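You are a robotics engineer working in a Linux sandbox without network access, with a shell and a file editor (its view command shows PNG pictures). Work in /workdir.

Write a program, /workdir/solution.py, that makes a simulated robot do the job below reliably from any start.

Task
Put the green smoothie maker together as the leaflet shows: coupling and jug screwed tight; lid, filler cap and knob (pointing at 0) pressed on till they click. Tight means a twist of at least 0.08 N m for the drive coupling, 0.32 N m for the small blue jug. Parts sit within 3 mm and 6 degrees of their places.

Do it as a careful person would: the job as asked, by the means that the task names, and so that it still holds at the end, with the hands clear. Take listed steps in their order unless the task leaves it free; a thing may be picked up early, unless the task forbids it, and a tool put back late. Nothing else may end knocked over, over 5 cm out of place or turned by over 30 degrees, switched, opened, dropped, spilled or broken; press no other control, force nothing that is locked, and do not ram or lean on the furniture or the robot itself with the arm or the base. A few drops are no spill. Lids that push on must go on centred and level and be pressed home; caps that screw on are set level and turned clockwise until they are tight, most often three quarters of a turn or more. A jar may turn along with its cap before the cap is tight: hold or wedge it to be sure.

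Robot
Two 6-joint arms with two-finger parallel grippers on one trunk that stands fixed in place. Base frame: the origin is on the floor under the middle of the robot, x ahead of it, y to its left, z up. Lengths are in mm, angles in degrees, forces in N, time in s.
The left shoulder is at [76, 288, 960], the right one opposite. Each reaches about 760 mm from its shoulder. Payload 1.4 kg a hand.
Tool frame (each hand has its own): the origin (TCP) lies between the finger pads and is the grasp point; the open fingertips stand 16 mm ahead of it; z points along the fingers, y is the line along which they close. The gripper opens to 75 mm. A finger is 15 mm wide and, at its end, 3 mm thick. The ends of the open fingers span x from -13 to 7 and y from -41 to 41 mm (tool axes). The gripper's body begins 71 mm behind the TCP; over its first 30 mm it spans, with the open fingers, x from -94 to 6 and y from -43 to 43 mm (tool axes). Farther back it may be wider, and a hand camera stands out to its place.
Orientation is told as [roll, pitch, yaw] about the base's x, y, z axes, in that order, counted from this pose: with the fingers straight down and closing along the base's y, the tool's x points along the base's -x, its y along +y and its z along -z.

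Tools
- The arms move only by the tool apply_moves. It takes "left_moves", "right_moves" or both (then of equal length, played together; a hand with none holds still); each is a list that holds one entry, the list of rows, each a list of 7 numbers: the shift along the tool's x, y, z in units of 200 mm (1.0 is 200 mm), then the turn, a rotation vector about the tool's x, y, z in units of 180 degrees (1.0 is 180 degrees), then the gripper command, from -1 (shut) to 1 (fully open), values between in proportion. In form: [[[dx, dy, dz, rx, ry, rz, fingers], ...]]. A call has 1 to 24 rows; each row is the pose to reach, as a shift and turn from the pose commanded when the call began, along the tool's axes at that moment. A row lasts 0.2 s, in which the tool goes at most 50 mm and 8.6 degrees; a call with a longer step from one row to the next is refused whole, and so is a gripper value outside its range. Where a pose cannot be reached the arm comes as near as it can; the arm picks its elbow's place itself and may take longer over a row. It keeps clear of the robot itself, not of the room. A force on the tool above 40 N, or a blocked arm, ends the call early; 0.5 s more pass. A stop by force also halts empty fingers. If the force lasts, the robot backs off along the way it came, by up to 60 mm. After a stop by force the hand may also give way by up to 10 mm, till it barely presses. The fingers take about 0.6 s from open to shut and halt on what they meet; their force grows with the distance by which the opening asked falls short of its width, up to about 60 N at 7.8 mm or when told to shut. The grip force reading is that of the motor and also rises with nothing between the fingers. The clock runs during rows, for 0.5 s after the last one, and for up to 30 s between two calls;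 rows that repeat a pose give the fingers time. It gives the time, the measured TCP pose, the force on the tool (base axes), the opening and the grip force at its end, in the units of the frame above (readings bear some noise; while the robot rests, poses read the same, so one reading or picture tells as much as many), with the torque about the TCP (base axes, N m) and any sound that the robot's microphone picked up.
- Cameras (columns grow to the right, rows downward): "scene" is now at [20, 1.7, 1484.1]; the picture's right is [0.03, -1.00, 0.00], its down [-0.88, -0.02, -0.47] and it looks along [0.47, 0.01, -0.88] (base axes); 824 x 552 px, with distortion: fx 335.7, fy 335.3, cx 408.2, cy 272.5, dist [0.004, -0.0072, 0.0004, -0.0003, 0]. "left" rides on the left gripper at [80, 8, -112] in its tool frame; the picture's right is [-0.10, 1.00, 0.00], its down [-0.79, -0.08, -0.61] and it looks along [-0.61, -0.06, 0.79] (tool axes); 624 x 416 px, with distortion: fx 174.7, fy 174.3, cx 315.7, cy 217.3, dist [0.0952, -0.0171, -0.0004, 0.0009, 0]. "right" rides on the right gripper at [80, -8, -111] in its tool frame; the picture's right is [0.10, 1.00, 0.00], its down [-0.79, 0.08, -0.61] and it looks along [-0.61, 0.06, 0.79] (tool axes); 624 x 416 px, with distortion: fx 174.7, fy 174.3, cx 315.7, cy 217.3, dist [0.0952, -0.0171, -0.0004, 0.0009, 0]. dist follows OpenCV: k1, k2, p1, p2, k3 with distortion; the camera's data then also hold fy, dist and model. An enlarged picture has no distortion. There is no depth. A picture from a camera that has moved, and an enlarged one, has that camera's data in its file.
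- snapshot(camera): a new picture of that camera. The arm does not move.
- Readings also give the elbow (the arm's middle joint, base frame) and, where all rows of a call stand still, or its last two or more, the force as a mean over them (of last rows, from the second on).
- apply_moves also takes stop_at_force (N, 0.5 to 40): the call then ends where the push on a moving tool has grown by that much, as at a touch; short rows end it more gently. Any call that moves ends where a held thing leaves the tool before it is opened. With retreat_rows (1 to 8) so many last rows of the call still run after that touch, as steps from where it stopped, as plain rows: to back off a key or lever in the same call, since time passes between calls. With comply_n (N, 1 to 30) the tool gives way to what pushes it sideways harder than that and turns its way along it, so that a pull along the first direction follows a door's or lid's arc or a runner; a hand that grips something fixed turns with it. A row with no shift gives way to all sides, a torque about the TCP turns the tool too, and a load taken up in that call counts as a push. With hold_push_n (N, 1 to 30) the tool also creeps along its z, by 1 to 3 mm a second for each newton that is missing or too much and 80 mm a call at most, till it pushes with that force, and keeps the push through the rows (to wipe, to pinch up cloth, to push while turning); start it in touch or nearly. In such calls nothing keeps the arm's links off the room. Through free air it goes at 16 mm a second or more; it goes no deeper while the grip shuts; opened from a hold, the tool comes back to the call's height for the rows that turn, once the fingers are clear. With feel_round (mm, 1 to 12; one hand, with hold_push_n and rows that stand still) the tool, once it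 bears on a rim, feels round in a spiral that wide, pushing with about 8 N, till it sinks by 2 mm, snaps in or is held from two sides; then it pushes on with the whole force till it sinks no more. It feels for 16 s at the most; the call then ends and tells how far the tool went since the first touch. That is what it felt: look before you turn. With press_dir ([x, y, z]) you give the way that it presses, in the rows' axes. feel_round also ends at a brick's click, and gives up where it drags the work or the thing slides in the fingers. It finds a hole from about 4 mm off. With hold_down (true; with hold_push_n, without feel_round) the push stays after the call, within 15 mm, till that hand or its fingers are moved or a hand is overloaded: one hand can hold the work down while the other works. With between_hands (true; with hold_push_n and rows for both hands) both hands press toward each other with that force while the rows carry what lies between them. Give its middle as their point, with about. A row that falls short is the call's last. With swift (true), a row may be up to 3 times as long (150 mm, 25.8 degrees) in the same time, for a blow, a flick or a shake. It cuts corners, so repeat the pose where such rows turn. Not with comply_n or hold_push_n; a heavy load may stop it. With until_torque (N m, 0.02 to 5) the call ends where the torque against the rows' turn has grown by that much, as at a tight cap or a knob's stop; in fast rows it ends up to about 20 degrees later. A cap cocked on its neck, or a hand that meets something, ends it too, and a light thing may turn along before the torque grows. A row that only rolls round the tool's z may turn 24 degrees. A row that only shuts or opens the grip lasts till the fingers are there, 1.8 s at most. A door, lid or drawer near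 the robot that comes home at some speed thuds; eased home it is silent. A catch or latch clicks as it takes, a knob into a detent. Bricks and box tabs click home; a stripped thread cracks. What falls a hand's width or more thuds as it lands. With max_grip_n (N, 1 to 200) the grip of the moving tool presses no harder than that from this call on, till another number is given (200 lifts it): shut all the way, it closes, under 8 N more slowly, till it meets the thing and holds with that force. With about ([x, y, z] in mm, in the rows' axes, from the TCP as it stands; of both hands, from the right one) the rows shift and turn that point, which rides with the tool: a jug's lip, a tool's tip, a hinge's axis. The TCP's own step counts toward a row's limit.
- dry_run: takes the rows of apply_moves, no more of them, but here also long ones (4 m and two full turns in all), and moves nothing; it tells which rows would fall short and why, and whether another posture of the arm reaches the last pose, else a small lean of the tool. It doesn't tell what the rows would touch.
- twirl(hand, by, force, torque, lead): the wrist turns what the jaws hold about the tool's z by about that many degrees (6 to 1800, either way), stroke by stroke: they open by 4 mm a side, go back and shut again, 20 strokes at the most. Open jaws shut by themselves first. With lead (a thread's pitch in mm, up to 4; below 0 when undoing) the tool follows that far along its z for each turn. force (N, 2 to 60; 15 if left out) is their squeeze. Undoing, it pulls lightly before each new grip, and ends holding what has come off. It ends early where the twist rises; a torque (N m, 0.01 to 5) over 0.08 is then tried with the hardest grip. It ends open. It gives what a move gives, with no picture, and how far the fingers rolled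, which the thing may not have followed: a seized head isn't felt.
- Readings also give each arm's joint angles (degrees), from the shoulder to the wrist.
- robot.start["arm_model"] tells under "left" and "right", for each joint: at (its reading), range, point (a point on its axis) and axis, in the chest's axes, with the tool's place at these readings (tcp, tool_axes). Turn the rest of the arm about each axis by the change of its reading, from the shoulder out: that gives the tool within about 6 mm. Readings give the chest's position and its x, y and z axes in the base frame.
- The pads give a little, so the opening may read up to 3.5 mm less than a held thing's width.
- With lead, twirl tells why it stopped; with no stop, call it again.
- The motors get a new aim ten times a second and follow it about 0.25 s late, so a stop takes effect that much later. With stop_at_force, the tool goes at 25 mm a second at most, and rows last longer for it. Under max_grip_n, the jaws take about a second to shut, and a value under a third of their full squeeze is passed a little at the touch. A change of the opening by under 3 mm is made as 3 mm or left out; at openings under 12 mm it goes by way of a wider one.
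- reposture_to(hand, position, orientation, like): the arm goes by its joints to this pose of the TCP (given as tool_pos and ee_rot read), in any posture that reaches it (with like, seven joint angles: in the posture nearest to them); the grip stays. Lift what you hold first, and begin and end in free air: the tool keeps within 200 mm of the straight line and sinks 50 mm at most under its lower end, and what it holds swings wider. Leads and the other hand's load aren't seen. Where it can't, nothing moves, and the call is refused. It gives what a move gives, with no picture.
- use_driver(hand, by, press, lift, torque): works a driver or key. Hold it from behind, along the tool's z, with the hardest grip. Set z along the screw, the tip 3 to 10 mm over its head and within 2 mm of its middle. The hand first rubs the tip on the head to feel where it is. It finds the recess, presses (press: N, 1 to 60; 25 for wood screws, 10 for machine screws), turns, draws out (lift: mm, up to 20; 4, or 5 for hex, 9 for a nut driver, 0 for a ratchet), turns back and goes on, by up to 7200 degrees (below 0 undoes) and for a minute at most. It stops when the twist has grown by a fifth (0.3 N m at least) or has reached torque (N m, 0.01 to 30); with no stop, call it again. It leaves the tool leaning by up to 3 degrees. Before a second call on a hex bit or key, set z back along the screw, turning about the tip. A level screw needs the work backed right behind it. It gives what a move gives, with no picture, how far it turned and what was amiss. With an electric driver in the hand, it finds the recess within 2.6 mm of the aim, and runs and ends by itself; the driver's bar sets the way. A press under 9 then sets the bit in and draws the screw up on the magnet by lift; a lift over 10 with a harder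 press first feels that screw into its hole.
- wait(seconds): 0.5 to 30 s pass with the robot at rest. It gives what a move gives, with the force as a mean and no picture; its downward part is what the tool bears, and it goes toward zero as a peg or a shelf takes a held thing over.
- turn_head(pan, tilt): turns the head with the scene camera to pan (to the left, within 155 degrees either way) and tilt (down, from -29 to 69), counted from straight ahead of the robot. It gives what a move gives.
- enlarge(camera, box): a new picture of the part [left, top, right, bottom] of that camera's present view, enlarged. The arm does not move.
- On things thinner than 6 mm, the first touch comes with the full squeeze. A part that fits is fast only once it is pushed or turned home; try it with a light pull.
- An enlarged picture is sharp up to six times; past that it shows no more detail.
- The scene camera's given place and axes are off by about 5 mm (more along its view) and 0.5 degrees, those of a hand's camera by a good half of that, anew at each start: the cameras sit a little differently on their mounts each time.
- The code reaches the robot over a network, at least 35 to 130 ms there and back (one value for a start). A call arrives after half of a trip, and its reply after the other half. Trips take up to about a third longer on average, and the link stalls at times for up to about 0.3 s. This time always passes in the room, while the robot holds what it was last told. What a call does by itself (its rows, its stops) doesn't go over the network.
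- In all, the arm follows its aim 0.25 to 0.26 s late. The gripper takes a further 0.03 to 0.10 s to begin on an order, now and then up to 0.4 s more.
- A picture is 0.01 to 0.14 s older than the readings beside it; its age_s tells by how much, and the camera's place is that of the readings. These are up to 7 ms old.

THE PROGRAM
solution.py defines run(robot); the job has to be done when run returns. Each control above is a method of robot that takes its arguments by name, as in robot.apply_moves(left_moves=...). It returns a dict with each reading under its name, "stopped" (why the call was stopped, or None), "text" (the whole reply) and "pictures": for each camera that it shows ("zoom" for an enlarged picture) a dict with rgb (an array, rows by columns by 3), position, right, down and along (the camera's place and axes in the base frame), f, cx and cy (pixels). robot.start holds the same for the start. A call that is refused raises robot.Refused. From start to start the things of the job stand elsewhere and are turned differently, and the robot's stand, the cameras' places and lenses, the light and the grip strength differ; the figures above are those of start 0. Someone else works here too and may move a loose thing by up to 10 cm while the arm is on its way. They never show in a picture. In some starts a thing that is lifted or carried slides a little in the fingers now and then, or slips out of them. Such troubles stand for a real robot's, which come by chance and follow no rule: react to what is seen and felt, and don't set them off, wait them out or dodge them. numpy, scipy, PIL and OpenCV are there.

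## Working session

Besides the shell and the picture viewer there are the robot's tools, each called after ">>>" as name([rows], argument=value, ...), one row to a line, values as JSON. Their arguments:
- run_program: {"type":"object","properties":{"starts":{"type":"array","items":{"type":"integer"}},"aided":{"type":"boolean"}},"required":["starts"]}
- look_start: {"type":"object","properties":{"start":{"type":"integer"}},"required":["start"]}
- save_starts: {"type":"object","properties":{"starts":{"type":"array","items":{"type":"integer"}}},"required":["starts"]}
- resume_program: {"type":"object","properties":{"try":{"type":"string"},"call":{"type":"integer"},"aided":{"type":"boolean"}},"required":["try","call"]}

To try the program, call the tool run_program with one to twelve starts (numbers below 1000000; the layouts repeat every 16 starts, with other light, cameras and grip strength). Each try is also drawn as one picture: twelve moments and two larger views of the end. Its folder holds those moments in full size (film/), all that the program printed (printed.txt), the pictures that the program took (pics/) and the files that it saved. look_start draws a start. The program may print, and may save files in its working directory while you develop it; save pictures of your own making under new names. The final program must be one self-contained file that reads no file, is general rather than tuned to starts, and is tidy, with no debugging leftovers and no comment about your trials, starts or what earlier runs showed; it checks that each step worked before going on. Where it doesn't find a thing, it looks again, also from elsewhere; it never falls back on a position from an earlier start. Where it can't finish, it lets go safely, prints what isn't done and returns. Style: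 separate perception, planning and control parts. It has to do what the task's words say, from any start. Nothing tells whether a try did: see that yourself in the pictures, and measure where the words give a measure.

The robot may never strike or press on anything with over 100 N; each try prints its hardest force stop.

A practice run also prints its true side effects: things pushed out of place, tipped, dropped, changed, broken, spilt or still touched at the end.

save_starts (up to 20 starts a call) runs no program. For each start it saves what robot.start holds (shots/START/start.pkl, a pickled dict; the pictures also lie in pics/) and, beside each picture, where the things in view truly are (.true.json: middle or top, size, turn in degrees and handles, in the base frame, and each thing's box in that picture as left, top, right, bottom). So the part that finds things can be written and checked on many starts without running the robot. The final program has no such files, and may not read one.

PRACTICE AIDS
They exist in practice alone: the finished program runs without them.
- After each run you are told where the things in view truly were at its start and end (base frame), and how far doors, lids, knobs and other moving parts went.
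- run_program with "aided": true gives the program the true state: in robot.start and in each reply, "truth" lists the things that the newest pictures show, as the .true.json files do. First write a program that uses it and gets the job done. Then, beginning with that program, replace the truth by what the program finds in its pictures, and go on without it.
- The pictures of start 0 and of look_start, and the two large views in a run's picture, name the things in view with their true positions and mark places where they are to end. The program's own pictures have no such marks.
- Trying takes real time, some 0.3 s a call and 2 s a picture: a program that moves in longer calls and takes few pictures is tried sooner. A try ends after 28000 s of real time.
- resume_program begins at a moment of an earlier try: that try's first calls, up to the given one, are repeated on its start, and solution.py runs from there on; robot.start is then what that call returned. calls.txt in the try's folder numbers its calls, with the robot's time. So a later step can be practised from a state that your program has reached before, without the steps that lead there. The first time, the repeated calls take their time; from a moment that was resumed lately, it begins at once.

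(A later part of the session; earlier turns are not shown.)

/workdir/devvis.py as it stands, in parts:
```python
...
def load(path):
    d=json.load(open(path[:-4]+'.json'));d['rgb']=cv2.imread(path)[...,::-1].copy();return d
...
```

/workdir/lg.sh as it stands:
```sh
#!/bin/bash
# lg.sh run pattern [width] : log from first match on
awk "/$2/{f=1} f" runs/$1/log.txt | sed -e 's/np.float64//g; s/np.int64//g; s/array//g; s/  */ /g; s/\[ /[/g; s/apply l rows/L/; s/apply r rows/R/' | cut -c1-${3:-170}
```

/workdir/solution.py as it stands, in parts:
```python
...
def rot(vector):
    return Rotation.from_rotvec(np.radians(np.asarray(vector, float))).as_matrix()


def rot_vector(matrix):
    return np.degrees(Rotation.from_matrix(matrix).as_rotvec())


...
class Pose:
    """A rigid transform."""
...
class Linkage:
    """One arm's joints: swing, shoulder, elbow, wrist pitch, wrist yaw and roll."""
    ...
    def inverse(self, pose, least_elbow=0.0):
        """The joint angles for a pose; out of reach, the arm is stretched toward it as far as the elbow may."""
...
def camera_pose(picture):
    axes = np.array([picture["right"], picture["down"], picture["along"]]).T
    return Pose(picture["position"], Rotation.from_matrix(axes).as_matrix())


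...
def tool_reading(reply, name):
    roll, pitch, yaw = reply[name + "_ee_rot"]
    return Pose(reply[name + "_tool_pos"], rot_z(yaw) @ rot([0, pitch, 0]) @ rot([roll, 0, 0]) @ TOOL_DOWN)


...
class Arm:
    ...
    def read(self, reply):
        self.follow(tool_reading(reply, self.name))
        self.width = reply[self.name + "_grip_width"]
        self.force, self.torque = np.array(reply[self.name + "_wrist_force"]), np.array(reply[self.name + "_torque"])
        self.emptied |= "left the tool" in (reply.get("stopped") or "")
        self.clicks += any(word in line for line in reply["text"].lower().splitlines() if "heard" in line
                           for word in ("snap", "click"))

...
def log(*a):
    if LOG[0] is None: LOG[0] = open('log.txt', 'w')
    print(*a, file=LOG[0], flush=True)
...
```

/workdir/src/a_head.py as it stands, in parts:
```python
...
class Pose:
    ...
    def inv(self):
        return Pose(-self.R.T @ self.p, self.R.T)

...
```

```bash
cd /workdir && cat > t52.py <<'E'
import sys,glob,re,json,numpy as np
from solution import *
np.set_printoptions(precision=0,suppress=True,linewidth=200)
for d in sorted(glob.glob('runs/03[01]_start*')):
    L=open(d+'/log.txt').read().split('\n')
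    calls=[l.split() for l in open(d+'/calls.txt') if l[0].isdigit()]
    kind={int(c[0]):c[3] for c in calls}
    ev=[]
    for i,l in enumerate(L):
        m=re.match(r'  #(\d+) t\S+ apply  (\w) rows 1 p\[(.*?)\]',l)
        if m:
            n=int(m[1])
            if kind.get(n-1)=='enlarge' and kind.get(n+1)=='enlarge' and not L[i-1].startswith(('look','held','gauge','line','examine','find')):
                ev.append((n,m[2],np.array(m[3].split(),float)))
    print(d[5:],len(ev),' '.join('%d%s'%(n,h) for n,h,p in ev)[:200])
E
python3 t52.py; ls runs/031_start149/pics | head -3; ls runs/031_start149/pics | wc -l
```

```text
030_start128 8 23r 30r 32r 679r 716r 718r 726r 735r
030_start129 19 54r 56r 150l 404l 515r 555r 557r 562r 564r 571r 573r 597r 644r 663r 665r 667r 671r 695r 732r
030_start130 10 16r 18r 20r 22r 24r 29r 33r 35r 42r 44r
030_start131 13 16r 18r 20r 22r 24r 29r 31r 36r 38r 43r 45r 50r 52r
030_start132 11 671r 673r 685r 687r 711r 713r 723r 725r 787r 794r 796r
030_start134 37 48r 50r 52r 54r 56r 63r 65r 72r 74r 507r 509r 511r 515r 529r 531r 533r 537r 546r 548r 550r 554r 559r 561r 568r 570r 589r 591r 599r 601r 650r 652r 660r 662r 682r 701r 715r 723r
030_start136 16 104l 475r 514r 519r 521r 531r 533r 579r 581r 591r 593r 614r 616r 627r 629r 680r
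030_start137 18 26r 28r 51r 53r 286l 440l 527r 529r 538r 540r 564r 566r 575r 577r 601r 603r 612r 614r
030_start140 0 
030_start141 18 261l 447r 474r 476r 482r 484r 506r 508r 515r 517r 538r 540r 545r 547r 554r 556r 595r 613r
030_start142 36 52r 59r 61r 71l 90l 476l 500l 531l 582l 750l 940l 990r 997r 999r 1007r 1009r 1028r 1030r 1038r 1040r 1059r 1061r 1072r 1074r 1092r 1094r 1102r 1104r 1136r 1138r 1153r 1189r 1191r 1193r 1197r 1202r
030_start143 0 
031_start144 2 29r 31r
031_start145 19 53r 55r 175l 272l 392r 397r 399r 407r 409r 430r 432r 440r 442r 463r 465r 477r 479r 522r 547r
031_start146 1 406l
031_start147 17 23r 25r 105l 107l 109l 113l 129l 131l 133l 137l 146l 148l 150l 154l 519r 614l 715r
031_start148 37 21r 23r 30r 47r 49r 348r 350r 360r 362r 386r 388r 398r 400r 424r 426r 436r 438r 462r 470l 526l 632r 634r 645r 647r 668r 670r 680r 682r 703r 705r 712r 714r 749r 792r 794r 796r 800r
031_start149 15 26r 28r 101l 307l 600l 604l 687l 704l 727l 777r 779r 784r 786r 791r 793r
031_start150 24 54r 56r 61r 63r 518r 520r 542r 544r 553r 555r 574r 576r 584r 586r 608r 610r 619r 621r 635r 637r 639r 643r 695r 697r
031_start151 60 56r 58r 65r 67r 227l 537l 632r 634r 646r 648r 668r 670r 675r 677r 698r 700r 708r 710r 731r 733r 741r 743r 766r 768r 779r 781r 793r 795r 797r 801r 809r 811r 826r 828r 830r 834r 862r 875r 886r 888r 890r
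031_start154 17 47r 49r 137l 387l 435r 437r 447r 449r 470r 472r 480r 482r 503r 505r 513r 515r 559r
031_start155 3 29r 31r 277r
031_start156 20 57r 59r 205l 323l 398l 488l 524r 546r 548r 556r 558r 581r 583r 593r 595r 615r 617r 625r 627r 710r
031_start159 3 561r 714r 769r
000_left.json
000_left.png
000_right.json
650
```

```bash
cd /workdir && ls runs/031_start149/pics | sed -n '20,26p'; cat runs/031_start149/pics/$(ls runs/031_start149/pics | grep json | sed -n 30p) | head -c 900; echo; ./lg.sh 031_start151 "DONE lid" 200 | head -120
```

```text
011_zoom.png
012_zoom.json
012_zoom.png
013_zoom.json
013_zoom.png
014_zoom.json
014_zoom.png
{"position": [25.9, 0.1, 1490.2], "right": [0.0011, -1.0, 0.0], "down": [-0.8385, -0.0009, -0.5448], "along": [0.5448, 0.0006, -0.8385], "f": 478.5, "cx": 400.6, "cy": 227.3, "age_s": 0.109}
DONE lid
plan cap 0.5299130863286727 ((-5), (45), 0) 14.574195566220936
 #857 t998.4 R 24 p[441. -353.6 990.6] F[0.9 -0.3 0.4] T[0.0, 0.01, -0.01] w61.5/0 
 #858 t1001.6 R 13 p[444.1 -356.6 814.4] F[0.3 0.5 0.1] T[0.01, 0.02, 0.0] w61.5/0 
look cap [455.8 -357.7 743.9] yaw -5.8 tilt 0.7 q 0.91 151 moved [-6.6 -3.8 -0.1] true cap [455. -357. 744.] yaw -89.0 tilt 0
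 #860 t1002.6 R 1 p[450.6 -361.3 794.5] F[-2. -0.2 1.4] T[0.01, 0.05, 0.02] w61.5/0 
 #862 t1003.5 R 1 p[451.2 -361.6 794.9] F[0.2 0.9 -0.3] T[-0.01, 0.01, -0.01] w61.5/0 
look cap [455.4 -356.9 744.7] yaw -5.8 tilt 0.6 q 0.94 154 moved [-0.4 0.8 0.7] true cap [455. -357. 744.] yaw -89.0 tilt 0
 #864 t1004.9 R 3 p[450.1 -357.5 772.9] F[-0.1 -0.4 1. ] T[-0.03, 0.03, 0.01] w61.5/0 
 #865 t1005.7 R 1 p[449.5 -358.8 769.2] F[-0.6 0.9 0.5] T[0.01, 0.02, 0.03] w61.5/0 
 #866 t1006.6 R 1 p[450.7 -358.8 770.4] F[-0.5 -0.6 -0.3] T[-0.02, 0.02, -0.02] w61.5/0 
 #867 t1007.4 R 1 p[450. -358.2 769.7] F[-0.4 -0.6 -0.1] T[-0.02, 0.02, -0.01] w61.5/0 
reach cap [-1.3 -0.4 -0.7]
 #868 t1008.9 apply {'max_grip_n': 200} r rows 1 p[450.1 -358.5 769.8] F[-0.5 0.2 -0.1] T[0.01, 0.0, -0.01] w42.0/55 
look cap [455. -357.1 745.1] yaw -5.8 tilt 0.7 q 0.94 153 moved [-0.3 -0.2 0.4] true cap [455. -358. 744.] yaw -89.0 tilt 0
 #870 t1010.3 R 3 p[451.6 -359.3 794.4] F[-0.4 0.9 -2.5] T[0.01, -0.02, -0.02] w42.0/55 
held cap [456.9 -357.3 769.2] yaw -5.7 tilt 0.6 q 0.94 152 moved [0.1 0. 0. ] true cap [456. -358. 768.] yaw -89.0 tilt 0
 #872 t1016.1 R 24 p[534.4 -146.3 1059.4] F[-2.4 -1.4 -3. ] T[0.02, 0.01, 0.02] w42.0/55 
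 #873 t1018.1 R 7 p[513. -12.8 1076.8] F[1.7 0.3 0.6] T[-0.02, -0.02, 0.04] w42.0/55 
 #875 t1019.0 R 1 p[513. -12.9 1076.5] F[0.4 -0.4 -0.9] T[-0.03, 0.03, 0.01] w42.0/55 
look lid [523.6 -6.7 996.5] yaw 19.7 tilt 0.1 q 0.88 352 moved [-0.1 0.7 0.2] true lid [518. -9. 996.] yaw -69.0 tilt 0
held cap [522.3 -10.3 1049. ] yaw 34.1 tilt 0.1 q 0.91 153 moved [0.3 0.2 -0.1] true cap [516. -13. 1048.] yaw -49.0 tilt 0
 #878 t1020.6 R 2 p[514.4 -11.7 1062.8] F[1.7 0.9 0.9] T[-0.01, -0.01, -0.01] w42.0/55 
look lid [523.3 -6.8 996.8] yaw 19.7 tilt 0.1 q 0.88 314 moved [-0.4 -0.1 0.3] true lid [518. -9. 996.] yaw -69.0 tilt 0
gauge cap est [0.2 -2.7 16.1] yaw -0.1 tilt 0.2 | true [0. -3. 15.5] ] yaw -49.0 tilt 0
line [-0.2 2.4 0. ] high 8.7 [1 0 0 1 0]
 #880 t1021.7 R 1 p[514.4 -12.2 1059.5] F[-1.9 -0.8 -0.7] T[0.0, 0.02, 0.0] w42.0/55 
line [-1.7 -0. 0. ] high 7.0 [1 0 1 0 0]
 #881 t1022.5 R 1 p[515.9 -11.1 1051.4] F[-2.5 -0.5 -1.3] T[-0.03, 0.03, 0.02] w42.0/54 
line [-1.4 0.2 0. ] high -1.4 [0 0 1 0 0]
 #882 t1023.3 R 1 p[516.6 -11.2 1052. ] F[-1.1 -1. -0.5] T[0.0, 0.01, -0.01] w42.0/55 
 #883 t1024.2 R 1 p[516.6 -11. 1052. ] F[0.5 0. 1.1] T[-0.01, 0.0, 0.02] w42.0/55 
 #884 t1025.0 R 1 p[517. -10.6 1048.1] F[-2.5 -1.6 -1.5] T[0.03, 0.0, 0.01] w42.0/55 
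 #886 t1025.9 R 1 p[517.1 -10.5 1048.2] F[-2.1 -0.2 -1.1] T[0.04, -0.01, 0.04] w42.0/56 
 #888 t1026.9 R 1 p[517.1 -10.5 1048.2] F[-1.5 -2. -1.1] T[0.01, 0.0, 0.0] w42.0/55 
 #890 t1027.8 R 1 p[517.1 -10.5 1048.2] F[-1.9 0.2 -1.6] T[-0.03, -0.06, -0.01] w42.0/55 
held cap [522.8 -7.5 1021.4] yaw 34.5 tilt 2.1 q 0.95 120 moved [-0.5 -0.4 0.1] true cap [519. -9. 1019.] yaw -49.0 tilt 2
 #892 t1028.8 R 1 p[517.1 -10.5 1048.2] F[-2.5 -1.1 -1.3] T[0.02, 0.0, -0.02] w42.0/54 
 #894 t1029.8 R 1 p[517.1 -10.5 1048.2] F[-1.8 -1.4 -0.7] T[0.0, -0.03, 0.0] w42.0/54 
 #896 t1030.7 R 1 p[517.2 -10.5 1048.3] F[-2.5 -1.2 -1.5] T[0.02, -0.04, 0.0] w42.0/55 
look lid [523. -7.4 997. ] yaw 19.7 tilt 0.2 q 0.83 280 moved [-0.2 -0.6 0.3] true lid [518. -9. 996.] yaw -69.0 tilt 0
gauge cap est [-0.2 -0.1 2. ] yaw 0.3 tilt 2.0 | true [1. 0. 0.5] ] yaw -49.0 tilt 2
 #897 t1032.2 R 3 p[517.5 -9.9 1047.9] F[-1.1 -0.6 -0.4] T[0.0, -0.03, 0.0] w42.0/55 
 #898 t1033.1 R 1 p[519.2 -8.6 1047.6] F[-2.4 -1.1 0.2] T[0.04, -0.03, 0.03] w42.0/55 
 #899 t1033.9 R 1 p[519.3 -8.2 1047.6] F[-1.4 -0.7 1.5] T[0.0, -0.02, -0.03] w42.0/55 
 #900 t1035.1 R 3 p[515.6 -8.8 1044.9] F[1.5 0.4 10.5] T[0.06, -0.03, 0.02] w42.0/55 
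press 8 [521.9 -7.3 1018.1] yaw 34.4 tilt 2.7 cap [519. -9. 1018.] yaw -49.0 tilt 2 base [518. -9.2 740. ] yaw 170.0 tilt 0
 #901 t1036.1 R 2 p[514.7 -9.8 1042.7] F[-1. 0.1 13.7] T[0.1, -0.1, -0.01] w42.0/55 
press 12 [520.6 -8.2 1015.8] yaw 34.4 tilt 3.2 cap [519. -9. 1018.] yaw -49.0 tilt 2 base [518. -9.2 740. ] yaw 170.0 tilt 0
 #902 t1037.2 R 2 p[514. -10.6 1041.4] F[-0.7 -1.5 13.6] T[0.12, -0.26, 0.03] w42.0/54 
press 16 [519.5 -8.5 1014.5] yaw 34.6 tilt 3.3 cap [519. -9. 1018.] yaw -49.0 tilt 2 base [518. -9.2 740. ] yaw 170.0 tilt 0
 #903 t1038.7 R 2 p[518.9 -9.2 1046.6] F[-0.1 0.3 1.1] T[-0.01, -0.07, 0.0] w42.0/55 heard: snap | stopped in row 2 (right hand): the arm was blocked (hand on something outside); the commanded pose is
TROUBLE cap stopped in row 2 (right hand): the arm was blocked (hand on something outside)
 #904 t1039.5 R 1 p[518.1 -8.6 1046.5] F[-2.4 -1. -0.1] T[0.02, -0.09, 0.01] w42.0/54 
 #905 t1040.5 R 1 p[515. -11.4 1044.4] F[1. 0.5 0. ] T[-0.02, 0.0, -0.02] w62.2/0 
 #906 t1041.8 R 3 p[509.1 -15.9 1066.1] F[-3.2 -1.9 -3.4] T[-0.01, -0.01, 0.01] w62.2/0 
 #907 t1047.2 R 24 p[316.5 -437.4 1084.8] F[2. -0.2 1.3] T[0.05, -0.01, 0.0] w62.2/0 
 #908 t1049.7 R 9 p[217.6 -435. 1011.1] F[1.2 0.2 0.4] T[0.0, 0.0, -0.05] w62.2/0 
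 #909 t1050.8 turn_ {'pan': 0, 'tilt': 57} 
find base [522.3 -7.8] [528.9 -6.5 731.3] yaw 170.8 tilt 0.5 q 0.80 true base [518. -9.2 740. ] yaw 170.0 tilt 0
stroke plan cap ((23.745605041573114), ((35), (45), 0))
 #913 t1060.6 R 24 p[526.9 -152.4 1086.5] F[-2. 0.1 -0.7] T[-0.03, -0.03, 0.01] w62.2/0 
 #914 t1063.3 R 10 p[518.3 -11. 1065.8] F[3.7 2.9 0.7] T[-0.02, 0.01, 0.0] w62.2/0 
 #916 t1064.3 R 1 p[518.1 -10.3 1068.4] F[2.5 0.2 0.5] T[-0.03, -0.02, 0.0] w62.2/0 
 #918 t1065.2 R 1 p[518.1 -10.3 1068.4] F[1.4 1.9 0.8] T[0.0, 0.01, 0.0] w62.2/0 
look cap [523.7 -5.4 1019.6] yaw 34.5 tilt 0.3 q 0.89 99 moved [-6. 0.6 -1. ] true cap [519. -8. 1019.] yaw -48.0 tilt 0
 #920 t1066.7 R 3 p[511.7 -9.6 1040.6] F[2.6 1.6 0.5] T[-0.02, 0.03, 0.0] w62.2/0 
 #921 t1067.5 R 1 p[512. -10.9 1040. ] F[0. 0.1 -0.4] T[0.01, 0.01, -0.04] w62.2/0 
 #922 t1068.3 R 1 p[514.9 -8.9 1045.2] F[-1.8 -1.2 -1.8] T[0.01, 0.03, 0.01] w62.2/0 
 #923 t1069.2 R 1 p[518.4 -7.3 1048.2] F[-0.3 0.3 -0.2] T[0.01, 0.03, 0.01] w62.2/0 
 #924 t1070.0 R 1 p[517.8 -6.7 1048.2] F[0.9 0.8 1.6] T[-0.01, -0.01, 0.01] w62.2/0 
 #925 t1070.8 R 1 p[517.6 -9. 1047.5] F[0.4 0.6 0.5] T[0.03, -0.02, 0.02] w62.2/0 
 #926 t1071.8 R 1 p[511.6 -10.3 1042. ] F[0.4 1. 0. ] T[-0.02, 0.0, -0.01] w62.2/0 
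reach cap [-5.5 -3.1 -6.1]
TROUBLE cap the fingers do not get down to the cap
 #927 t1077.3 R 24 p[367.3 -411.5 1082.6] F[0.3 0.3 0.1] T[0.0, -0.04, -0.03] w62.2/0 
 #928 t1080.1 R 11 p[217.6 -436.4 1008.8] F[-0.1 -0.2 0.8] T[0.0, 0.02, 0.01] w62.2/0 
 #929 t1081.2 turn_ {'pan': 0, 'tilt': 57} 
find base [522.9 -5.9] [528.9 -6.6 731.4] yaw 170.8 tilt 0.5 q 0.80 true base [518. -9.2 740. ] yaw 170.0 tilt 0
stroke plan cap ((23.74558003726616), ((35), (45), 0))
 #933 t1087.4 R 24 p[261.8 -467. 1082.9] F[-0.1 -1. -0.1] T[0.04, 0.04, -0.03] w62.2/0 right hand out of reach, approached as far as the arm can: row 6 (row 6: joint 4 at its end (1 is at the shoulder
 #934 t1088.3 repos {'hand': 'right', 'position': [261.8, -467.0, 1082.9], 'orientation': [-10.4, -7.2, 3.5], 'like': [-31.3, -1.3, 0.0, 81.9, 87.6, 94.5, -34.6]} r rows 0 p[261.6 -467.2 1082.8] F[0.1
 #935 t1092.3 R 17 p[521. -7.7 1078. ] F[0.9 0.6 1.3] T[-0.06, -0.02, -0.02] w62.2/0 
look cap [523.7 -5.6 1020. ] yaw 34.4 tilt 0.6 q 0.92 98 moved [-6. 0.6 -0.6] true cap [519. -8. 1019.] yaw -48.0 tilt 0
 #937 t1093.9 R 4 p[516.5 -8.4 1050.2] F[3.4 1.4 1. ] T[-0.02, 0.0, 0.02] w62.2/0 
 #938 t1094.7 R 1 p[517. -8.3 1049. ] F[-1.5 -0.7 -0.5] T[-0.05, -0.01, 0.01] w62.2/0 
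 #939 t1095.6 R 1 p[516.7 -8.1 1049.5] F[-1.3 -0.7 -0.7] T[-0.01, 0.02, 0.0] w62.2/0 
reach cap [-0.9 0.1 0.9]
 #940 t1097.1 apply {'max_grip_n': 200} r rows 1 p[516.6 -7.9 1049.4] F[-1.5 -0.3 0.4] T[0.01, -0.06, 0.01] w41.8/55 
 #942 t1098.0 R 1 p[516.6 -7.9 1049.4] F[-0.8 -0.1 0.3] T[0.0, -0.02, 0.0] w41.8/55 
 #944 t1099.0 R 1 p[516.6 -7.9 1049.4] F[-0.3 -1.1 0.2] T[0.02, -0.04, 0.01] w41.8/55 
 #946 t1099.9 R 1 p[516.6 -7.9 1049.4] F[-0.8 0.4 -1.2] T[0.02, 0.0, -0.01] w41.8/55 
look cap [522.3 -5.2 1019.9] yaw 34.4 tilt 0.5 q 0.91 68 moved [-1.4 0.4 -0.1] true cap [519. -8. 1018.] yaw -48.0 tilt 0
 #947 t1101.3 R 3 p[516.1 -8.7 1046.6] F[-0.2 0.1 8.6] T[-0.02, 0.04, 0.07] w41.8/55 
press 8 [521.4 -5.8 1017.1] yaw 34.4 tilt 0.2 cap [519. -8. 1018.] yaw -48.0 tilt 0 base [518. -9.2 740. ] yaw 170.0 tilt 0
 #948 t1102.3 R 2 p[514.6 -8.9 1045. ] F[0.1 0.8 13.2] T[0.0, 0.04, 0.06] w41.8/55 
press 12 [519.9 -6.5 1015.5] yaw 34.5 tilt 0.3 cap [519. -8. 1018.] yaw -48.0 tilt 0 base [518. -9.2 740. ] yaw 170.0 tilt 0
 #949 t1103.3 R 2 p[514.4 -9.8 1043.5] F[1.2 0.4 15.7] T[0.01, 0.04, 0.0] w41.8/54 
press 16 [519.3 -7. 1013.9] yaw 34.4 tilt 0.5 cap [519. -8. 1018.] yaw -48.0 tilt 0 base [518. -9.2 740. ] yaw 170.0 tilt 0
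 #950 t1104.8 R 2 p[517.3 -8.3 1048.8] F[0.8 0. 2.6] T[-0.01, 0.06, 0.0] w41.8/54 stopped in row 2 (right hand): the arm was blocked; the commanded pose is now the measured one
TROUBLE cap stopped in row 2 (right hand): the arm was blocked
 #951 t1105.7 R 1 p[516.7 -7.7 1048.6] F[-1.8 -1.6 0.4] T[0.03, 0.01, 0.02] w41.8/55 
 #952 t1106.7 R 1 p[515.6 -8.3 1048.1] F[-0.4 -0.1 -0.1] T[0.01, -0.05, 0.01] w61.7/0 
 #953 t1107.9 R 3 p[510.9 -10.6 1070.6] F[-2.1 -1.6 -1.3] T[0.02, -0.03, -0.01] w61.7/0 
 #954 t1113.4 R 24 p[290. -445.1 1080.4] F[0.3 -0.1 0.4] T[0.01, 0.02, 0.0] w61.7/0 
 #955 t1115.6 R 8 p[219.9 -432.3 1008. ] F[0.7 -0.6 0.4] T[-0.01, 0.0, 0.0] w61.7/0 
 #956 t1116.7 turn_ {'pan': 0, 'tilt': 57} 
find base [521.5 -5.6] [528.7 -6.7 731.6] yaw 170.7 tilt 0.4 q 0.80 true base [518. -9.2 740. ] yaw 170.0 tilt 0
stroke plan cap ((23.745574611285768), ((35), (45), 0))
 #960 t1126.6 R 24 p[521.8 -150.2 1085.2] F[2.1 -0.7 0.6] T[-0.05, 0.04, -0.01] w61.7/0 
 #961 t1129.1 R 9 p[517.2 -10.6 1068. ] F[0.3 -0.2 0. ] T[-0.04, 0.01, 0.02] w61.7/0 
 #963 t1130.0 R 1 p[517.2 -10.6 1068.2] F[0.3 0.2 0.5] T[0.01, 0.01, 0.02] w61.7/0 
 #965 t1131.0 R 1 p[517.2 -10.6 1068.2] F[0.6 -0.6 -0.1] T[-0.02, -0.01, 0.0] w61.7/0 
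look cap [524.3 -5. 1019.9] yaw 34.5 tilt 0.4 q 0.88 95 moved [-5.2 1.3 -0.7] true cap [519. -7. 1019.] yaw -48.0 tilt 0
 #967 t1132.4 R 3 p[513.4 -8.6 1040.6] F[1.8 0.8 1.7] T[-0.02, 0.02, 0.04] w61.7/0 
 #968 t1133.2 R 1 p[514.2 -9.4 1040.7] F[2. 0.9 0.8] T[0.01, 0.03, -0.02] w61.7/0 
 #969 t1134.1 R 1 p[517.5 -8.5 1044. ] F[1.3 -0.1 -1.2] T[-0.01, -0.01, 0.03] w61.7/0 
 #970 t1134.9 R 1 p[518.9 -8.6 1050.6] F[0. -1. -0.6] T[0.05, -0.01, 0.06] w61.7/0 
 #971 t1135.7 R 1 p[517.1 -6.1 1049.7] F[-2.2 -1.3 -1.2] T[0.03, 0.0, -0.02] w61.7/0 
 #972 t1136.5 R 1 p[515.5 -9.5 1048. ] F[-1.5 -0.9 -1.4] T[0.01, -0.05, -0.01] w61.7/0 
```

```bash
cd /workdir && cat > t53.py <<'E'
import sys,glob,re,json,numpy as np,pickle
from solution import *
np.set_printoptions(precision=1,suppress=True,linewidth=200)
d='runs/'+sys.argv[1]; lo,hi=int(sys.argv[2]),int(sys.argv[3])
calls=[l.split() for l in open(d+'/calls.txt') if l[0].isdigit()]
pics=sorted(glob.glob(d+'/pics/*.json'))
print(pics[:5])
pics=[p for p in pics if not os.path.basename(p).startswith('000')]
pc=[int(c[0]) for c in calls if c[3] in('enlarge','snapshot','turn_head')]
pc2=[int(c[0]) for c in calls if c[3] in('enlarge','snapshot')]
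print(len(pics),len(pc),len(pc2))
if len(pics)==len(pc2): pc=pc2
L=open(d+'/log.txt').read().split('\n')
rd={}
for l in L:
    m=re.match(r'  #(\d+) t\S+ apply .*?(\w) rows \d+ p\[(.*?)\]',l)
    if m: rd[int(m[1])]=(m[2],np.array(m[3].split(),float))
for n,p in zip(pc,pics):
    if lo<=n<=hi and n-1 in rd:
        j=json.load(open(p)); h,pos=rd[n-1]
        C=camera_pose(j)
        lk=Linkage(1 if h=='l' else -1)
        print(n,h,pos,'tcp in cam',C.inv@pos,'age',j['age_s'],'cam',C.p, 'f',j['f'])
E
python3 t53.py 031_start151 855 900; python3 t53.py 031_start151 10 70; cat src/a_head.py | sed -n 20,109p
```

```text
['runs/031_start151/pics/000_left.json', 'runs/031_start151/pics/000_right.json', 'runs/031_start151/pics/000_scene.json', 'runs/031_start151/pics/005_scene.json', 'runs/031_start151/pics/006_zoom.json']
327 342 327
855 r [ 519.7  -10.4 1058. ] tcp in cam [-50.1   9.8 130.5] age 0.039 cam [ 483.  -145.6 1061.3] f 283.5
859 r [ 444.1 -356.6  814.4] tcp in cam [  89.  -265.4 -169.2] age 0.05 cam [ 483.  -145.6 1061.3] f 283.5
861 r [ 450.6 -361.3  794.5] tcp in cam [  80.3 -256.2 -181. ] age 0.046 cam [ 480.  -143.5 1032.3] f 272.2
863 r [ 451.2 -361.6  794.9] tcp in cam [  79.7 -255.9 -181.4] age 0.029 cam [ 480.  -143.5 1032.3] f 272.2
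869 r [ 450.1 -358.5  769.8] tcp in cam [  83.5 -280.1 -174.9] age 0.034 cam [ 480.  -143.5 1032.3] f 272.2
871 r [ 451.6 -359.3  794.4] tcp in cam [  80.  -287.7 -170.8] age 0.042 cam [ 478.9 -145.1 1062.2] f 287.2
874 r [ 513.   -12.8 1076.8] tcp in cam [-48.9  27.2 125.6] age 0.024 cam [ 478.9 -145.2 1062.2] f 287.0
876 r [ 513.   -12.9 1076.5] tcp in cam [-48.8  26.9 125.6] age 0.03 cam [ 478.9 -145.2 1062.2] f 287.0
879 r [ 514.4  -11.7 1062.8] tcp in cam [-50.4  42.4 123.2] age 0.025 cam [ 480.9 -143.8 1032.3] f 274.4
885 r [ 517.   -10.6 1048.1] tcp in cam [-51.3  27.6 126.1] age 0.027 cam [ 480.9 -143.8 1032.4] f 274.4
887 r [ 517.1  -10.5 1048.2] tcp in cam [-49.1   1.  131.7] age 0.028 cam [ 479.3 -145.4 1060.2] f 284.9
889 r [ 517.1  -10.5 1048.2] tcp in cam [-49.1   1.1 131.8] age 0.033 cam [ 479.3 -145.5 1060.2] f 284.9
891 r [ 517.1  -10.5 1048.2] tcp in cam [-49.1   1.1 131.9] age 0.049 cam [ 479.3 -145.6 1060.2] f 284.9
893 r [ 517.1  -10.5 1048.2] tcp in cam [-49.9  29.2 124.8] age 0.025 cam [ 482.7 -142.6 1031.3] f 272.8
895 r [ 517.1  -10.5 1048.2] tcp in cam [-49.9  29.  124.8] age 0.031 cam [ 482.7 -142.6 1031.4] f 272.8
['runs/031_start151/pics/000_left.json', 'runs/031_start151/pics/000_right.json', 'runs/031_start151/pics/000_scene.json', 'runs/031_start151/pics/005_scene.json', 'runs/031_start151/pics/006_zoom.json']
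327 342 327
18 l [511.2  14.9 940.9] tcp in cam [ -0.2  -4.6 137.5] age 0.054 cam [406.3  91.5 986.3] f 598.3
21 l [461.3  39.  954.7] tcp in cam [ -0.5  -4.4 137.5] age 0.023 cam [ 376.   105.2 1039.9] f 389.5
23 l [518.2 -33.6 922.5] tcp in cam [ -0.4  -5.  137.4] age 0.025 cam [388.7 -41.7 968. ] f 354.4
25 l [549.2  19.7 916.8] tcp in cam [ -0.1  -4.1 137.6] age 0.045 cam [515.8 145.9 960.6] f 346.9
27 l [561.  -26.1 920.5] tcp in cam [ -0.4  -4.3 137.6] age 0.047 cam [449.2  54.2 918.4] f 189.7
29 l [526.5 -51.1 893.6] tcp in cam [ -0.2  -4.4 137.7] age 0.038 cam [423.7  30.2 936.1] f 242.2
31 l [534.8 -54.7 869.7] tcp in cam [ -0.5  -4.4 137.6] age 0.036 cam [432.3  26.4 912.8] f 261.9
38 l [535.5 -55.8 853.3] tcp in cam [ -0.5  -4.5 137.3] age 0.049 cam [432.5  24.6 895.8] f 251.0
44 l [472.2 -18.6 923.3] tcp in cam [ -0.   -4.6 137.1] age 0.029 cam [347.  -23.  979.1] f 337.4
46 l [508.6  27.  923.7] tcp in cam [ -0.3  -4.4 138. ] age 0.052 cam [478.2 150.7 977. ] f 352.8
50 r [460.4 -45.1 942.2] tcp in cam [ -0.3  -5.1 136.5] age 0.052 cam [ 356.1 -120.4  988. ] f 593.4
53 r [420.2 -68.8 954.8] tcp in cam [  0.   -5.7 136.8] age 0.024 cam [ 336.2 -133.6 1041.4] f 423.5
55 r [511.6 -41.6 919.8] tcp in cam [  1.1  -5.6 136.5] age 0.047 cam [ 485.3 -162.8  977.2] f 420.6
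57 r [512.5 -41.6 920.9] tcp in cam [  1.   -5.4 136.5] age 0.029 cam [ 486.  -162.9  977.9] f 419.4
59 r [512.6 -41.6 921. ] tcp in cam [  1.   -5.2 136.6] age 0.034 cam [ 486.  -163.   977.9] f 419.4
62 r [475.8  -1.  913.2] tcp in cam [ -1.1  -5.2 136.7] age 0.05 cam [351.5   4.  970.1] f 333.9
64 r [521.8  -4.7 923.3] tcp in cam [ -0.2  -4.8 135.9] age 0.028 cam [413.5 -87.  921.5] f 212.9
66 r [521.5  -4.9 922.9] tcp in cam [ -0.1  -4.9 136. ] age 0.043 cam [413.2 -87.3 921.3] f 213.5
68 r [521.5  -5.  922.9] tcp in cam [ -0.1  -4.9 135.9] age 0.049 cam [413.2 -87.3 921.3] f 213.5

UP = np.array([0.0, 0.0, 1.0])
TOOL_DOWN = np.diag([-1.0, 1.0, -1.0])


def unit(v):
    v = np.asarray(v, float)
    return v / (np.linalg.norm(v, axis=-1, keepdims=True) + 1e-12)


def wrap(angle, period=360.0):
    return (angle + period / 2) % period - period / 2


def rot(vector):
    return Rotation.from_rotvec(np.radians(np.asarray(vector, float))).as_matrix()


def rot_vector(matrix):
    return np.degrees(Rotation.from_matrix(matrix).as_rotvec())


def rot_z(angle):
    c, s = np.cos(np.radians(angle)), np.sin(np.radians(angle))
    return np.array([[c, -s, 0], [s, c, 0], [0, 0, 1.0]])


def rot_between(a, b):
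    axis = np.cross(a, b)
    return rot(unit(axis) * np.degrees(np.arctan2(np.linalg.norm(axis), np.dot(a, b))))


def heading(angle):
    return rot_z(angle)[:, 0]


def circle(radius, count=12):
    return np.array([radius * heading(a) for a in np.arange(count) * 360 / count])


def bearing(v):
    return np.degrees(np.arctan2(v[1], v[0]))


class Pose:
    """A rigid transform."""

    def __init__(self, p=(0, 0, 0), R=None):
        self.p = np.array(p, float)
        self.R = np.eye(3) if R is None else np.array(R, float)

    def __matmul__(self, other):
        if isinstance(other, Pose):
            return Pose(self.p + self.R @ other.p, self.R @ other.R)
        return np.asarray(other, float) @ self.R.T + self.p

    @property
    def inv(self):
        return Pose(-self.R.T @ self.p, self.R.T)

    @property
    def yaw(self):
        return bearing(rot_between(self.R[:, 2], UP) @ self.R[:, 0])

    @property
    def tilt(self):
        return np.degrees(np.arccos(np.clip(self.R[2, 2], -1, 1)))

    def shifted(self, by):
        return Pose(self.p + by, self.R)

    def raised(self, by):
        return self.shifted(UP * by)

    def turned(self, vector, about):
        R = rot(vector)
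        return Pose(about + R @ (self.p - about), R @ self.R)

    def toward(self, other, share):
        turn = rot((1 - share) * rot_vector(self.R @ other.R.T))
        return Pose(self.p + share * (other.p - self.p), turn @ other.R)

    def gap(self, other):
        """Distance and angle to another pose."""
        return np.linalg.norm(other.p - self.p), np.linalg.norm(rot_vector(other.R @ self.R.T))


def upright(p, yaw=0.0):
    return Pose(p, rot_z(yaw))
```

```bash
cd /workdir && cat > t53.py <<'E'
import sys,glob,re,json,numpy as np,pickle
from solution import *
np.set_printoptions(precision=1,suppress=True,linewidth=200)
d='runs/'+sys.argv[1]; hand=sys.argv[2]
calls=[l.split() for l in open(d+'/calls.txt') if l[0].isdigit()]
pics=[p for p in glob.glob(d+'/pics/*.json') if not os.path.basename(p).startswith('000')]
pics.sort(key=lambda p:int(os.path.basename(p).split('_')[0]))
pc=[int(c[0]) for c in calls if c[3] in('enlarge','snapshot')]
L=open(d+'/log.txt').read().split('\n')
rd={}
for l in L:
    m=re.match(r'  #(\d+) t\S+ apply .*?(\w) rows \d+ p\[(.*?)\]',l)
    if m: rd[int(m[1])]=(m[2],np.array(m[3].split(),float))
rows=[]
for n,p in zip(pc,pics):
    if n-1 in rd and rd[n-1][0]==hand:
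        j=json.load(open(p)); h,pos=rd[n-1]
        C=camera_pose(j)
        if np.linalg.norm(C.p-pos)<150: rows.append((C,pos,n,os.path.basename(p)))
A=np.array([np.hstack([C.R,np.eye(3)]) for C,*_ in rows]).reshape(-1,6); b=np.concatenate([pos-C.p for C,pos,*_ in rows])
for cols in (3,6):
    x=np.linalg.lstsq(A[:,:cols],b,rcond=None)[0]; r=(A[:,:cols]@x-b).reshape(-1,3)
    print(len(rows),x,'median res',np.median(np.linalg.norm(r,axis=1)).round(2),'p90',np.percentile(np.linalg.norm(r,axis=1),90).round(2))
E
for s in 151 149 148 146; do for h in l r; do python3 t53.py 031_start$s $h; done; done
```

```text
80 [ -0.2  -4.5 137.4] median res 0.38 p90 0.64
80 [  0.1  -4.7 137.4  -0.1  -0.5   0.2] median res 0.26 p90 0.48
113 [  0.2  -5.1 136.4] median res 0.57 p90 1.0
113 [  0.   -4.3 137.3  -0.8  -0.9  -0.6] median res 0.22 p90 0.41
129 [  0.5  -4.5 137.6] median res 0.36 p90 0.69
129 [ -0.2  -4.7 137.4   0.5   0.5   0.2] median res 0.29 p90 0.59
38 [ -0.4  -4.2 138.4] median res 0.87 p90 1.25
38 [  0.2  -4.7 137.3   1.6   0.2  -0.2] median res 0.24 p90 0.31
71 [ -0.3  -4.6 137.3] median res 0.38 p90 0.78
71 [  0.2  -4.9 137.5  -0.4  -0.4   0.3] median res 0.32 p90 0.86
85 [  0.4  -5.3 136.8] median res 0.8 p90 1.18
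85 [  0.1  -4.9 137.6  -1.1  -0.5   0. ] median res 0.26 p90 0.45
82 [  0.1  -4.5 137.6] median res 0.33 p90 0.58
82 [ -0.1  -4.8 137.5   0.3   0.    0.2] median res 0.29 p90 0.51
25 [ -0.9  -4.7 137.7] median res 0.31 p90 0.62
25 [ -0.3  -4.5 137.4   0.6  -0.4  -0.3] median res 0.21 p90 0.38
```

```bash
cd /workdir && cat > t54.py <<'E'
import pickle,numpy as np
from solution import *
np.set_printoptions(precision=2,suppress=True,linewidth=200)
for h in ('left','right'):
    out=[]
    for s in range(16):
        st=pickle.load(open(f'shots/{s}/start.pkl','rb'))
        T=tool_reading(st,h); C=camera_pose(st['pictures'][h]); M=T.inv@C
        lk=Linkage(1 if h=='left' else -1); j=np.array(st[h+'_joint angles'])
        ik=lk.inverse(T); ikc=None
        out.append([*M.p,*rot_vector(M.R),*(C.inv@T.p)])
        if s<3: print(j,ik, st['chest position'] if 'chest position' in st else '')
    out=np.array(out); print(h,out.mean(0),out.std(0),sep='\n')
print([k for k in st if k!='pictures'])
E
python3 t54.py; sed -n 1,137p src/d_calib.py
```

```text
[37.4  3.5  0.  88.7 86.9 89.4 37.2] [-37.46   3.52  88.68  86.88  -0.55 -37.26] [-0.2, 0.2, 960.1]
[-35.5   4.9   0.   97.4  77.1  90.6 -35.1] [35.49  4.9  97.4  77.16  0.6  35.09] [0.1, -0.1, 960.1]
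[32.2 17.5  0.  81.3 80.8 89.5 31.9] [-32.18  17.51  81.26  80.91  -0.51 -31.88] [-0.0, 0.2, 960.1]
left
[  79.93    7.77 -111.36  -28.47  -31.37   91.78    0.03   -4.7   137.21]
[0.34 0.3  0.2  0.07 0.08 0.06 0.39 0.31 0.22]
[42.1 12.7  0.  87.8 79.2 90.4 41.8] [42.03 12.81 87.71 79.32 -0.42 41.83] [-0.2, 0.2, 960.1]
[-30.6   4.8   0.   97.9  77.2  90.9 -30.5] [-30.65   4.8   97.86  77.15  -0.93 -30.56] [0.1, -0.1, 960.1]
[-31.2   4.8   0.   97.5  77.2  90.7 -31. ] [-31.26   4.76  97.58  77.17  -0.63 -30.96] [-0.0, 0.2, 960.1]
right
[  80.     -8.18 -111.73  -30.6   -27.72   81.1     0.31   -4.86  137.57]
[0.81 0.72 0.16 0.06 0.07 0.07 0.82 0.66 0.45]
['stopped', 'text', 'time', 'left_tool_pos', 'left_ee_rot', 'left_wrist_force', 'left_torque', 'left_grip_width', 'left_gripper_force', 'left_joint angles', 'left_elbow', 'right_tool_pos', 'right_ee_rot', 'right_wrist_force', 'right_torque', 'right_grip_width', 'right_gripper_force', 'right_joint angles', 'right_elbow', 'chest position', 'chest axes', 'head pan, tilt', 'arm_model']


def settle_fit(view, shape, pose, others, slack, sweep):
    """Refines a rough pose, trying the yaws within sweep on the way."""
    rough = refine(view, shape, pose, others, slack=slack, start=1.5 + shape.radius / 25).pose
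    if sweep:
        turns = np.arange(-sweep, sweep + 1, 1.5 if sweep < 20 else 3)
        rough = pointer_yaw(view, rough) if shape is SHAPES["knob"] else best_yaw(view, shape, rough, turns, others)
        pose = pose @ upright((0, 0, 0), wrap(rough.yaw - pose.yaw))
    return refine(view, shape, rough, others, prior=pose, slack=slack, start=1.2)


def locate(view, shape, guesses, reach, others=(), slack=(20, 20, 2, 1, 1, 15), level=True, sweep=0, enough=0.85):
    """The best fit that a search round the guessed poses leads to."""
    best = Fit(guesses[0], 0.0, 0, np.zeros((6, 6)))
    for _, pose in search(view, shape, guesses, reach, others, level)[:4]:
        best = max(best, settle_fit(view, shape, pose, others, slack, sweep), key=lambda fit: fit.quality)
        if best.quality > enough:
            break
    return best


def variants(view, pose, middle, depth, tilt, yaw=0):
    """The pose, nearer and farther along the line of sight, tipped to and from the camera, and turned."""
    point = pose @ middle
    ahead = unit(point - view.pose.p)
    return [pose.turned(a * unit(np.cross(ahead, UP)) + b * UP, point).shifted(d * ahead)
            for d in np.linspace(-depth, depth, 1 + 2 * int(np.ceil(depth / 10))) for a in sorted({-tilt, 0, tilt}) for b in sorted({-yaw, 0, yaw})]


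def leanings(pose, middle, tilt):
    """The pose, tipped to all sides."""
    return [pose.turned(tilt * heading(a), pose @ middle) for a in range(0, 360, 45)]


# =============================================================================
# Perception: where a hand and its camera truly are
# =============================================================================


class Calibration:
    """An arm's joint offsets and camera mount, from what its camera saw of its fingers and of the base.

    The values are six joint offsets, a turn of the mount and a rise of the whole arm.
    """

    PRIOR = np.array([1.5] * 3 + [3.0] * 3 + [0.3] * 3 + [2.0])
    LANDMARK_PRIOR = np.array([25.0, 25.0, 8.0])
    NOISE = np.array([0.6] * 3 + [0.25] * 3)

    def __init__(self, side, mount):
        self.side, self.mount = side, mount
        self.values = np.zeros(10)
        self.linkage = Linkage(side)
        self.middle = self.linkage.inverse(Pose([420, 260 * side, 850], tool_axes(0, 0)))
        self.sightings = []
        self.landmarks = []

    @property
    def offsets(self):
        return self.values[:6]

    def _linkage(self, values):
        """The true linkage: in the middle of its reach the offsets turn the tool but hardly shift it."""
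        linkage = Linkage(self.side)
        linkage.root += linkage.forward(self.middle).p - linkage.forward(self.middle + values[:6]).p + values[9] * UP
        return linkage

    def _camera(self, joints, linkage, values):
        return linkage.forward(joints + values[:6]) @ Pose(R=rot(values[6:9])) @ self.mount

    def tool(self, joints):
        return self.linkage.forward(joints + self.offsets)

    def camera(self, joints):
        return self._camera(joints, self.linkage, self.values)

    def fit_mount(self, view, opening):
        """Corrects the camera's place on the hand by the fingertips; tells whether they were clear to see."""
        tool = view.pose @ self.mount.inv
        fit = locate(view, finger_outlines(opening), variants(view, tool, (0, 0, 0), 6, 0), 14,
                     slack=(5, 5, 5, 0.3, 0.3, 0.3), level=False)
        if fit.quality > 0.85:
            self.mount = fit.pose.inv @ view.pose
        return fit.quality > 0.85

    def add_landmark(self, expected):
        """Begins a series of sightings of the base, which stands near that pose."""
        self.landmarks.append([upright([*expected.p[:2], TABLE], expected.yaw), np.zeros(3)])

    def landmark(self, index=-1, shift=None):
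        expected, known = self.landmarks[index]
        x, y, yaw = known if shift is None else shift
        return upright(expected.p + [x, y, 0], expected.yaw + yaw)

    def note(self, view, fit):
        """Adds a sighting of the last landmark; the one that then fits worst is dropped if it is far off."""
        spread = np.linalg.inv(fit.information + 1e-4 * np.eye(6)) + np.diag(self.NOISE ** 2)
        self.sightings.append((len(self.landmarks) - 1, view.joints, view.pose.inv @ fit.pose,
                               np.linalg.inv(np.linalg.cholesky(spread))))
        misfits = self._solve()
        if len(misfits) > 2 and misfits.max() > 4.5:
            del self.sightings[misfits.argmax()]
            self._solve()

    def _solve(self):
        def residuals(values):
            shifts, linkage = values[10:].reshape(-1, 3), self._linkage(values)
            parts = [values[:10] / self.PRIOR, (shifts / self.LANDMARK_PRIOR).ravel()]
            for index, joints, seen, whiten in self.sightings:
                pose, place = self._camera(joints, linkage, values) @ seen, self.landmark(index, shifts[index])
                misfit = whiten @ np.concatenate([pose.p - place.p, rot_vector(pose.R @ place.R.T)])
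                parts.append(misfit / (1 + misfit @ misfit / 9) ** 0.25)
            return np.concatenate(parts)

        start = np.concatenate([self.values] + [shift for _, shift in self.landmarks])
        result = least_squares(residuals, start, ftol=1e-4)
        self.values = result.x[:10]
        self.linkage = self._linkage(self.values)
        for landmark, shift in zip(self.landmarks, result.x[10:].reshape(-1, 3)):
            landmark[1] = shift
        misfits = np.linalg.norm(result.fun[len(start):].reshape(-1, 6), axis=1)
        log('cal', self.values, fp(self.landmark()), misfits)  # dev
        return misfits


# =============================================================================
# Perception: keeping track of the things
# =============================================================================


def extent(name):
    """Spheres (x, y, z, radius) that hold what is to be seen of a thing."""
    shape = SHAPES[name]
    special = {"base": [(0, 0, 98, 55), (96, 0, 25, 58)], "foot": [(0, 0, 14, 47)],
               "jug": [(0, 0, 135, 62), (0, 0, 20, 46), (85, 0, 100, 35)]}
    return special.get(name, [(0, 0, shape.height / 2, 1.15 * shape.radius)])
```

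```bash
cd /workdir && cat > t55.py <<'E'
import sys,glob,re,json,numpy as np,pickle
from solution import *
np.set_printoptions(precision=1,suppress=True,linewidth=200)
d='runs/'+sys.argv[1]; lo,hi=int(sys.argv[2]),int(sys.argv[3]); side=1 if sys.argv[4]=='l' else -1
calls=[l.split() for l in open(d+'/calls.txt') if l[0].isdigit()]
pics=[p for p in glob.glob(d+'/pics/*.json') if not os.path.basename(p).startswith('000')]
pics.sort(key=lambda p:int(os.path.basename(p).split('_')[0]))
pc=[(int(c[0]),c[1]) for c in calls if c[3] in('enlarge','snapshot')]
M=Pose((80,8*side,-111.5),rot([-28.47,-31.37,91.78] if side>0 else [-30.6,-27.72,81.1]))
for (n,t),p in zip(pc,pics):
    if lo<=n<=hi:
        T=camera_pose(json.load(open(p)))@M.inv
        print(n,t,T.p,Linkage(side).inverse(T))
E
python3 t55.py 031_start149 700 742 l; python3 t55.py 031_start147 100 156 l
```

```text
701 727.0 [593.3 106.4 779.4] [-20.2  55.2  74.3  15.1  -0.6   5.4]
703 731.3 [534.  -65.7 894.7] [-41.3  66.7  24.7  56.6   9.8  12.7]
705 732.2 [534.4 -67.  895.7] [-41.3  66.8  24.5  56.5   9.8  12.7]
706 732.7 [533.5 -66.2 892.7] [-41.3  66.8  25.   56.4   9.8  12.7]
708 733.6 [533.3 -66.2 892.7] [-41.3  66.8  25.1  56.4   9.8  12.7]
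710 735.5 [536.8 -62.3 894.8] [-41.   62.8  33.   51.1  10.2  12.8]
712 737.7 [538.2 -63.2 897.7] [-40.9  62.7  32.7  50.9  10.2  12.8]
726 750.9 [538.8 -66.8 877.5] [-41.   66.6  29.1  52.    9.7  12.8]
728 751.8 [540.9 -68.5 877.9] [-41.   66.6  29.3  51.1   9.7  12.8]
729 752.6 [540.9 -68.5 877.9] [-41.   66.6  29.3  51.2   9.7  12.8]
731 754.0 [541.7 -71.2 875.8] [-41.1  68.   27.   52.    9.3  12.7]
737 761.0 [467.2 -31.8 895.4] [-40.1  55.2  42.6  63.    2.5   1.8]
738 762.3 [470.6 -34.7 901.2] [-40.1  55.3  41.3  63.    2.5   1.8]
740 763.2 [470.6 -34.7 901.3] [-40.1  55.3  41.3  63.    2.5   1.8]
742 766.6 [444.4 -79.2 904. ] [-49.7  52.6  47.8  57.4  25.4 -36.7]
104 136.5 [459.1  11.1 800.6] [-32.3  58.   58.7  62.7 -25.3  89.2]
106 137.4 [459.   11.1 800.5] [-32.3  58.   58.7  62.7 -25.3  89.2]
108 138.4 [459.   11.1 800.5] [-32.3  58.   58.7  62.7 -25.3  89.2]
110 139.3 [459.   11.1 800.5] [-32.3  58.   58.7  62.7 -25.3  89.2]
112 140.3 [459.   11.1 800.5] [-32.3  58.   58.7  62.7 -25.3  89.2]
114 141.2 [459.   11.1 800.5] [-32.3  58.   58.7  62.7 -25.3  89.2]
120 145.7 [457.7  13.2 799.8] [-32.1  58.2  58.4  63.4 -25.3  88.7]
121 145.9 [457.7  13.2 799.8] [-32.1  58.2  58.4  63.4 -25.3  88.7]
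128 151.3 [459.   11.4 800.4] [-32.2  58.4  58.   63.6 -25.3  90.3]
130 152.3 [459.1  11.6 800.5] [-32.2  58.3  58.1  63.5 -25.3  90.3]
132 153.2 [459.1  11.6 800.5] [-32.2  58.3  58.1  63.5 -25.3  90.3]
134 154.2 [459.1  11.6 800.5] [-32.2  58.3  58.1  63.5 -25.3  90.3]
136 155.1 [459.1  11.6 800.5] [-32.2  58.3  58.1  63.5 -25.3  90.3]
138 156.1 [459.1  11.6 800.5] [-32.2  58.3  58.1  63.5 -25.3  90.3]
145 161.4 [458.1  12.3 800.4] [-32.2  58.4  58.   63.9 -25.3  90.4]
147 162.3 [458.1  12.3 800.4] [-32.2  58.4  57.9  64.  -25.3  90.4]
149 163.2 [458.   12.3 800.3] [-32.2  58.4  58.   63.9 -25.3  90.4]
151 164.2 [458.   12.3 800.3] [-32.2  58.4  58.   63.9 -25.3  90.4]
153 165.2 [458.   12.3 800.2] [-32.2  58.4  58.   63.9 -25.3  90.4]
155 166.1 [457.9  12.3 800.2] [-32.2  58.4  58.   63.9 -25.3  90.4]
```

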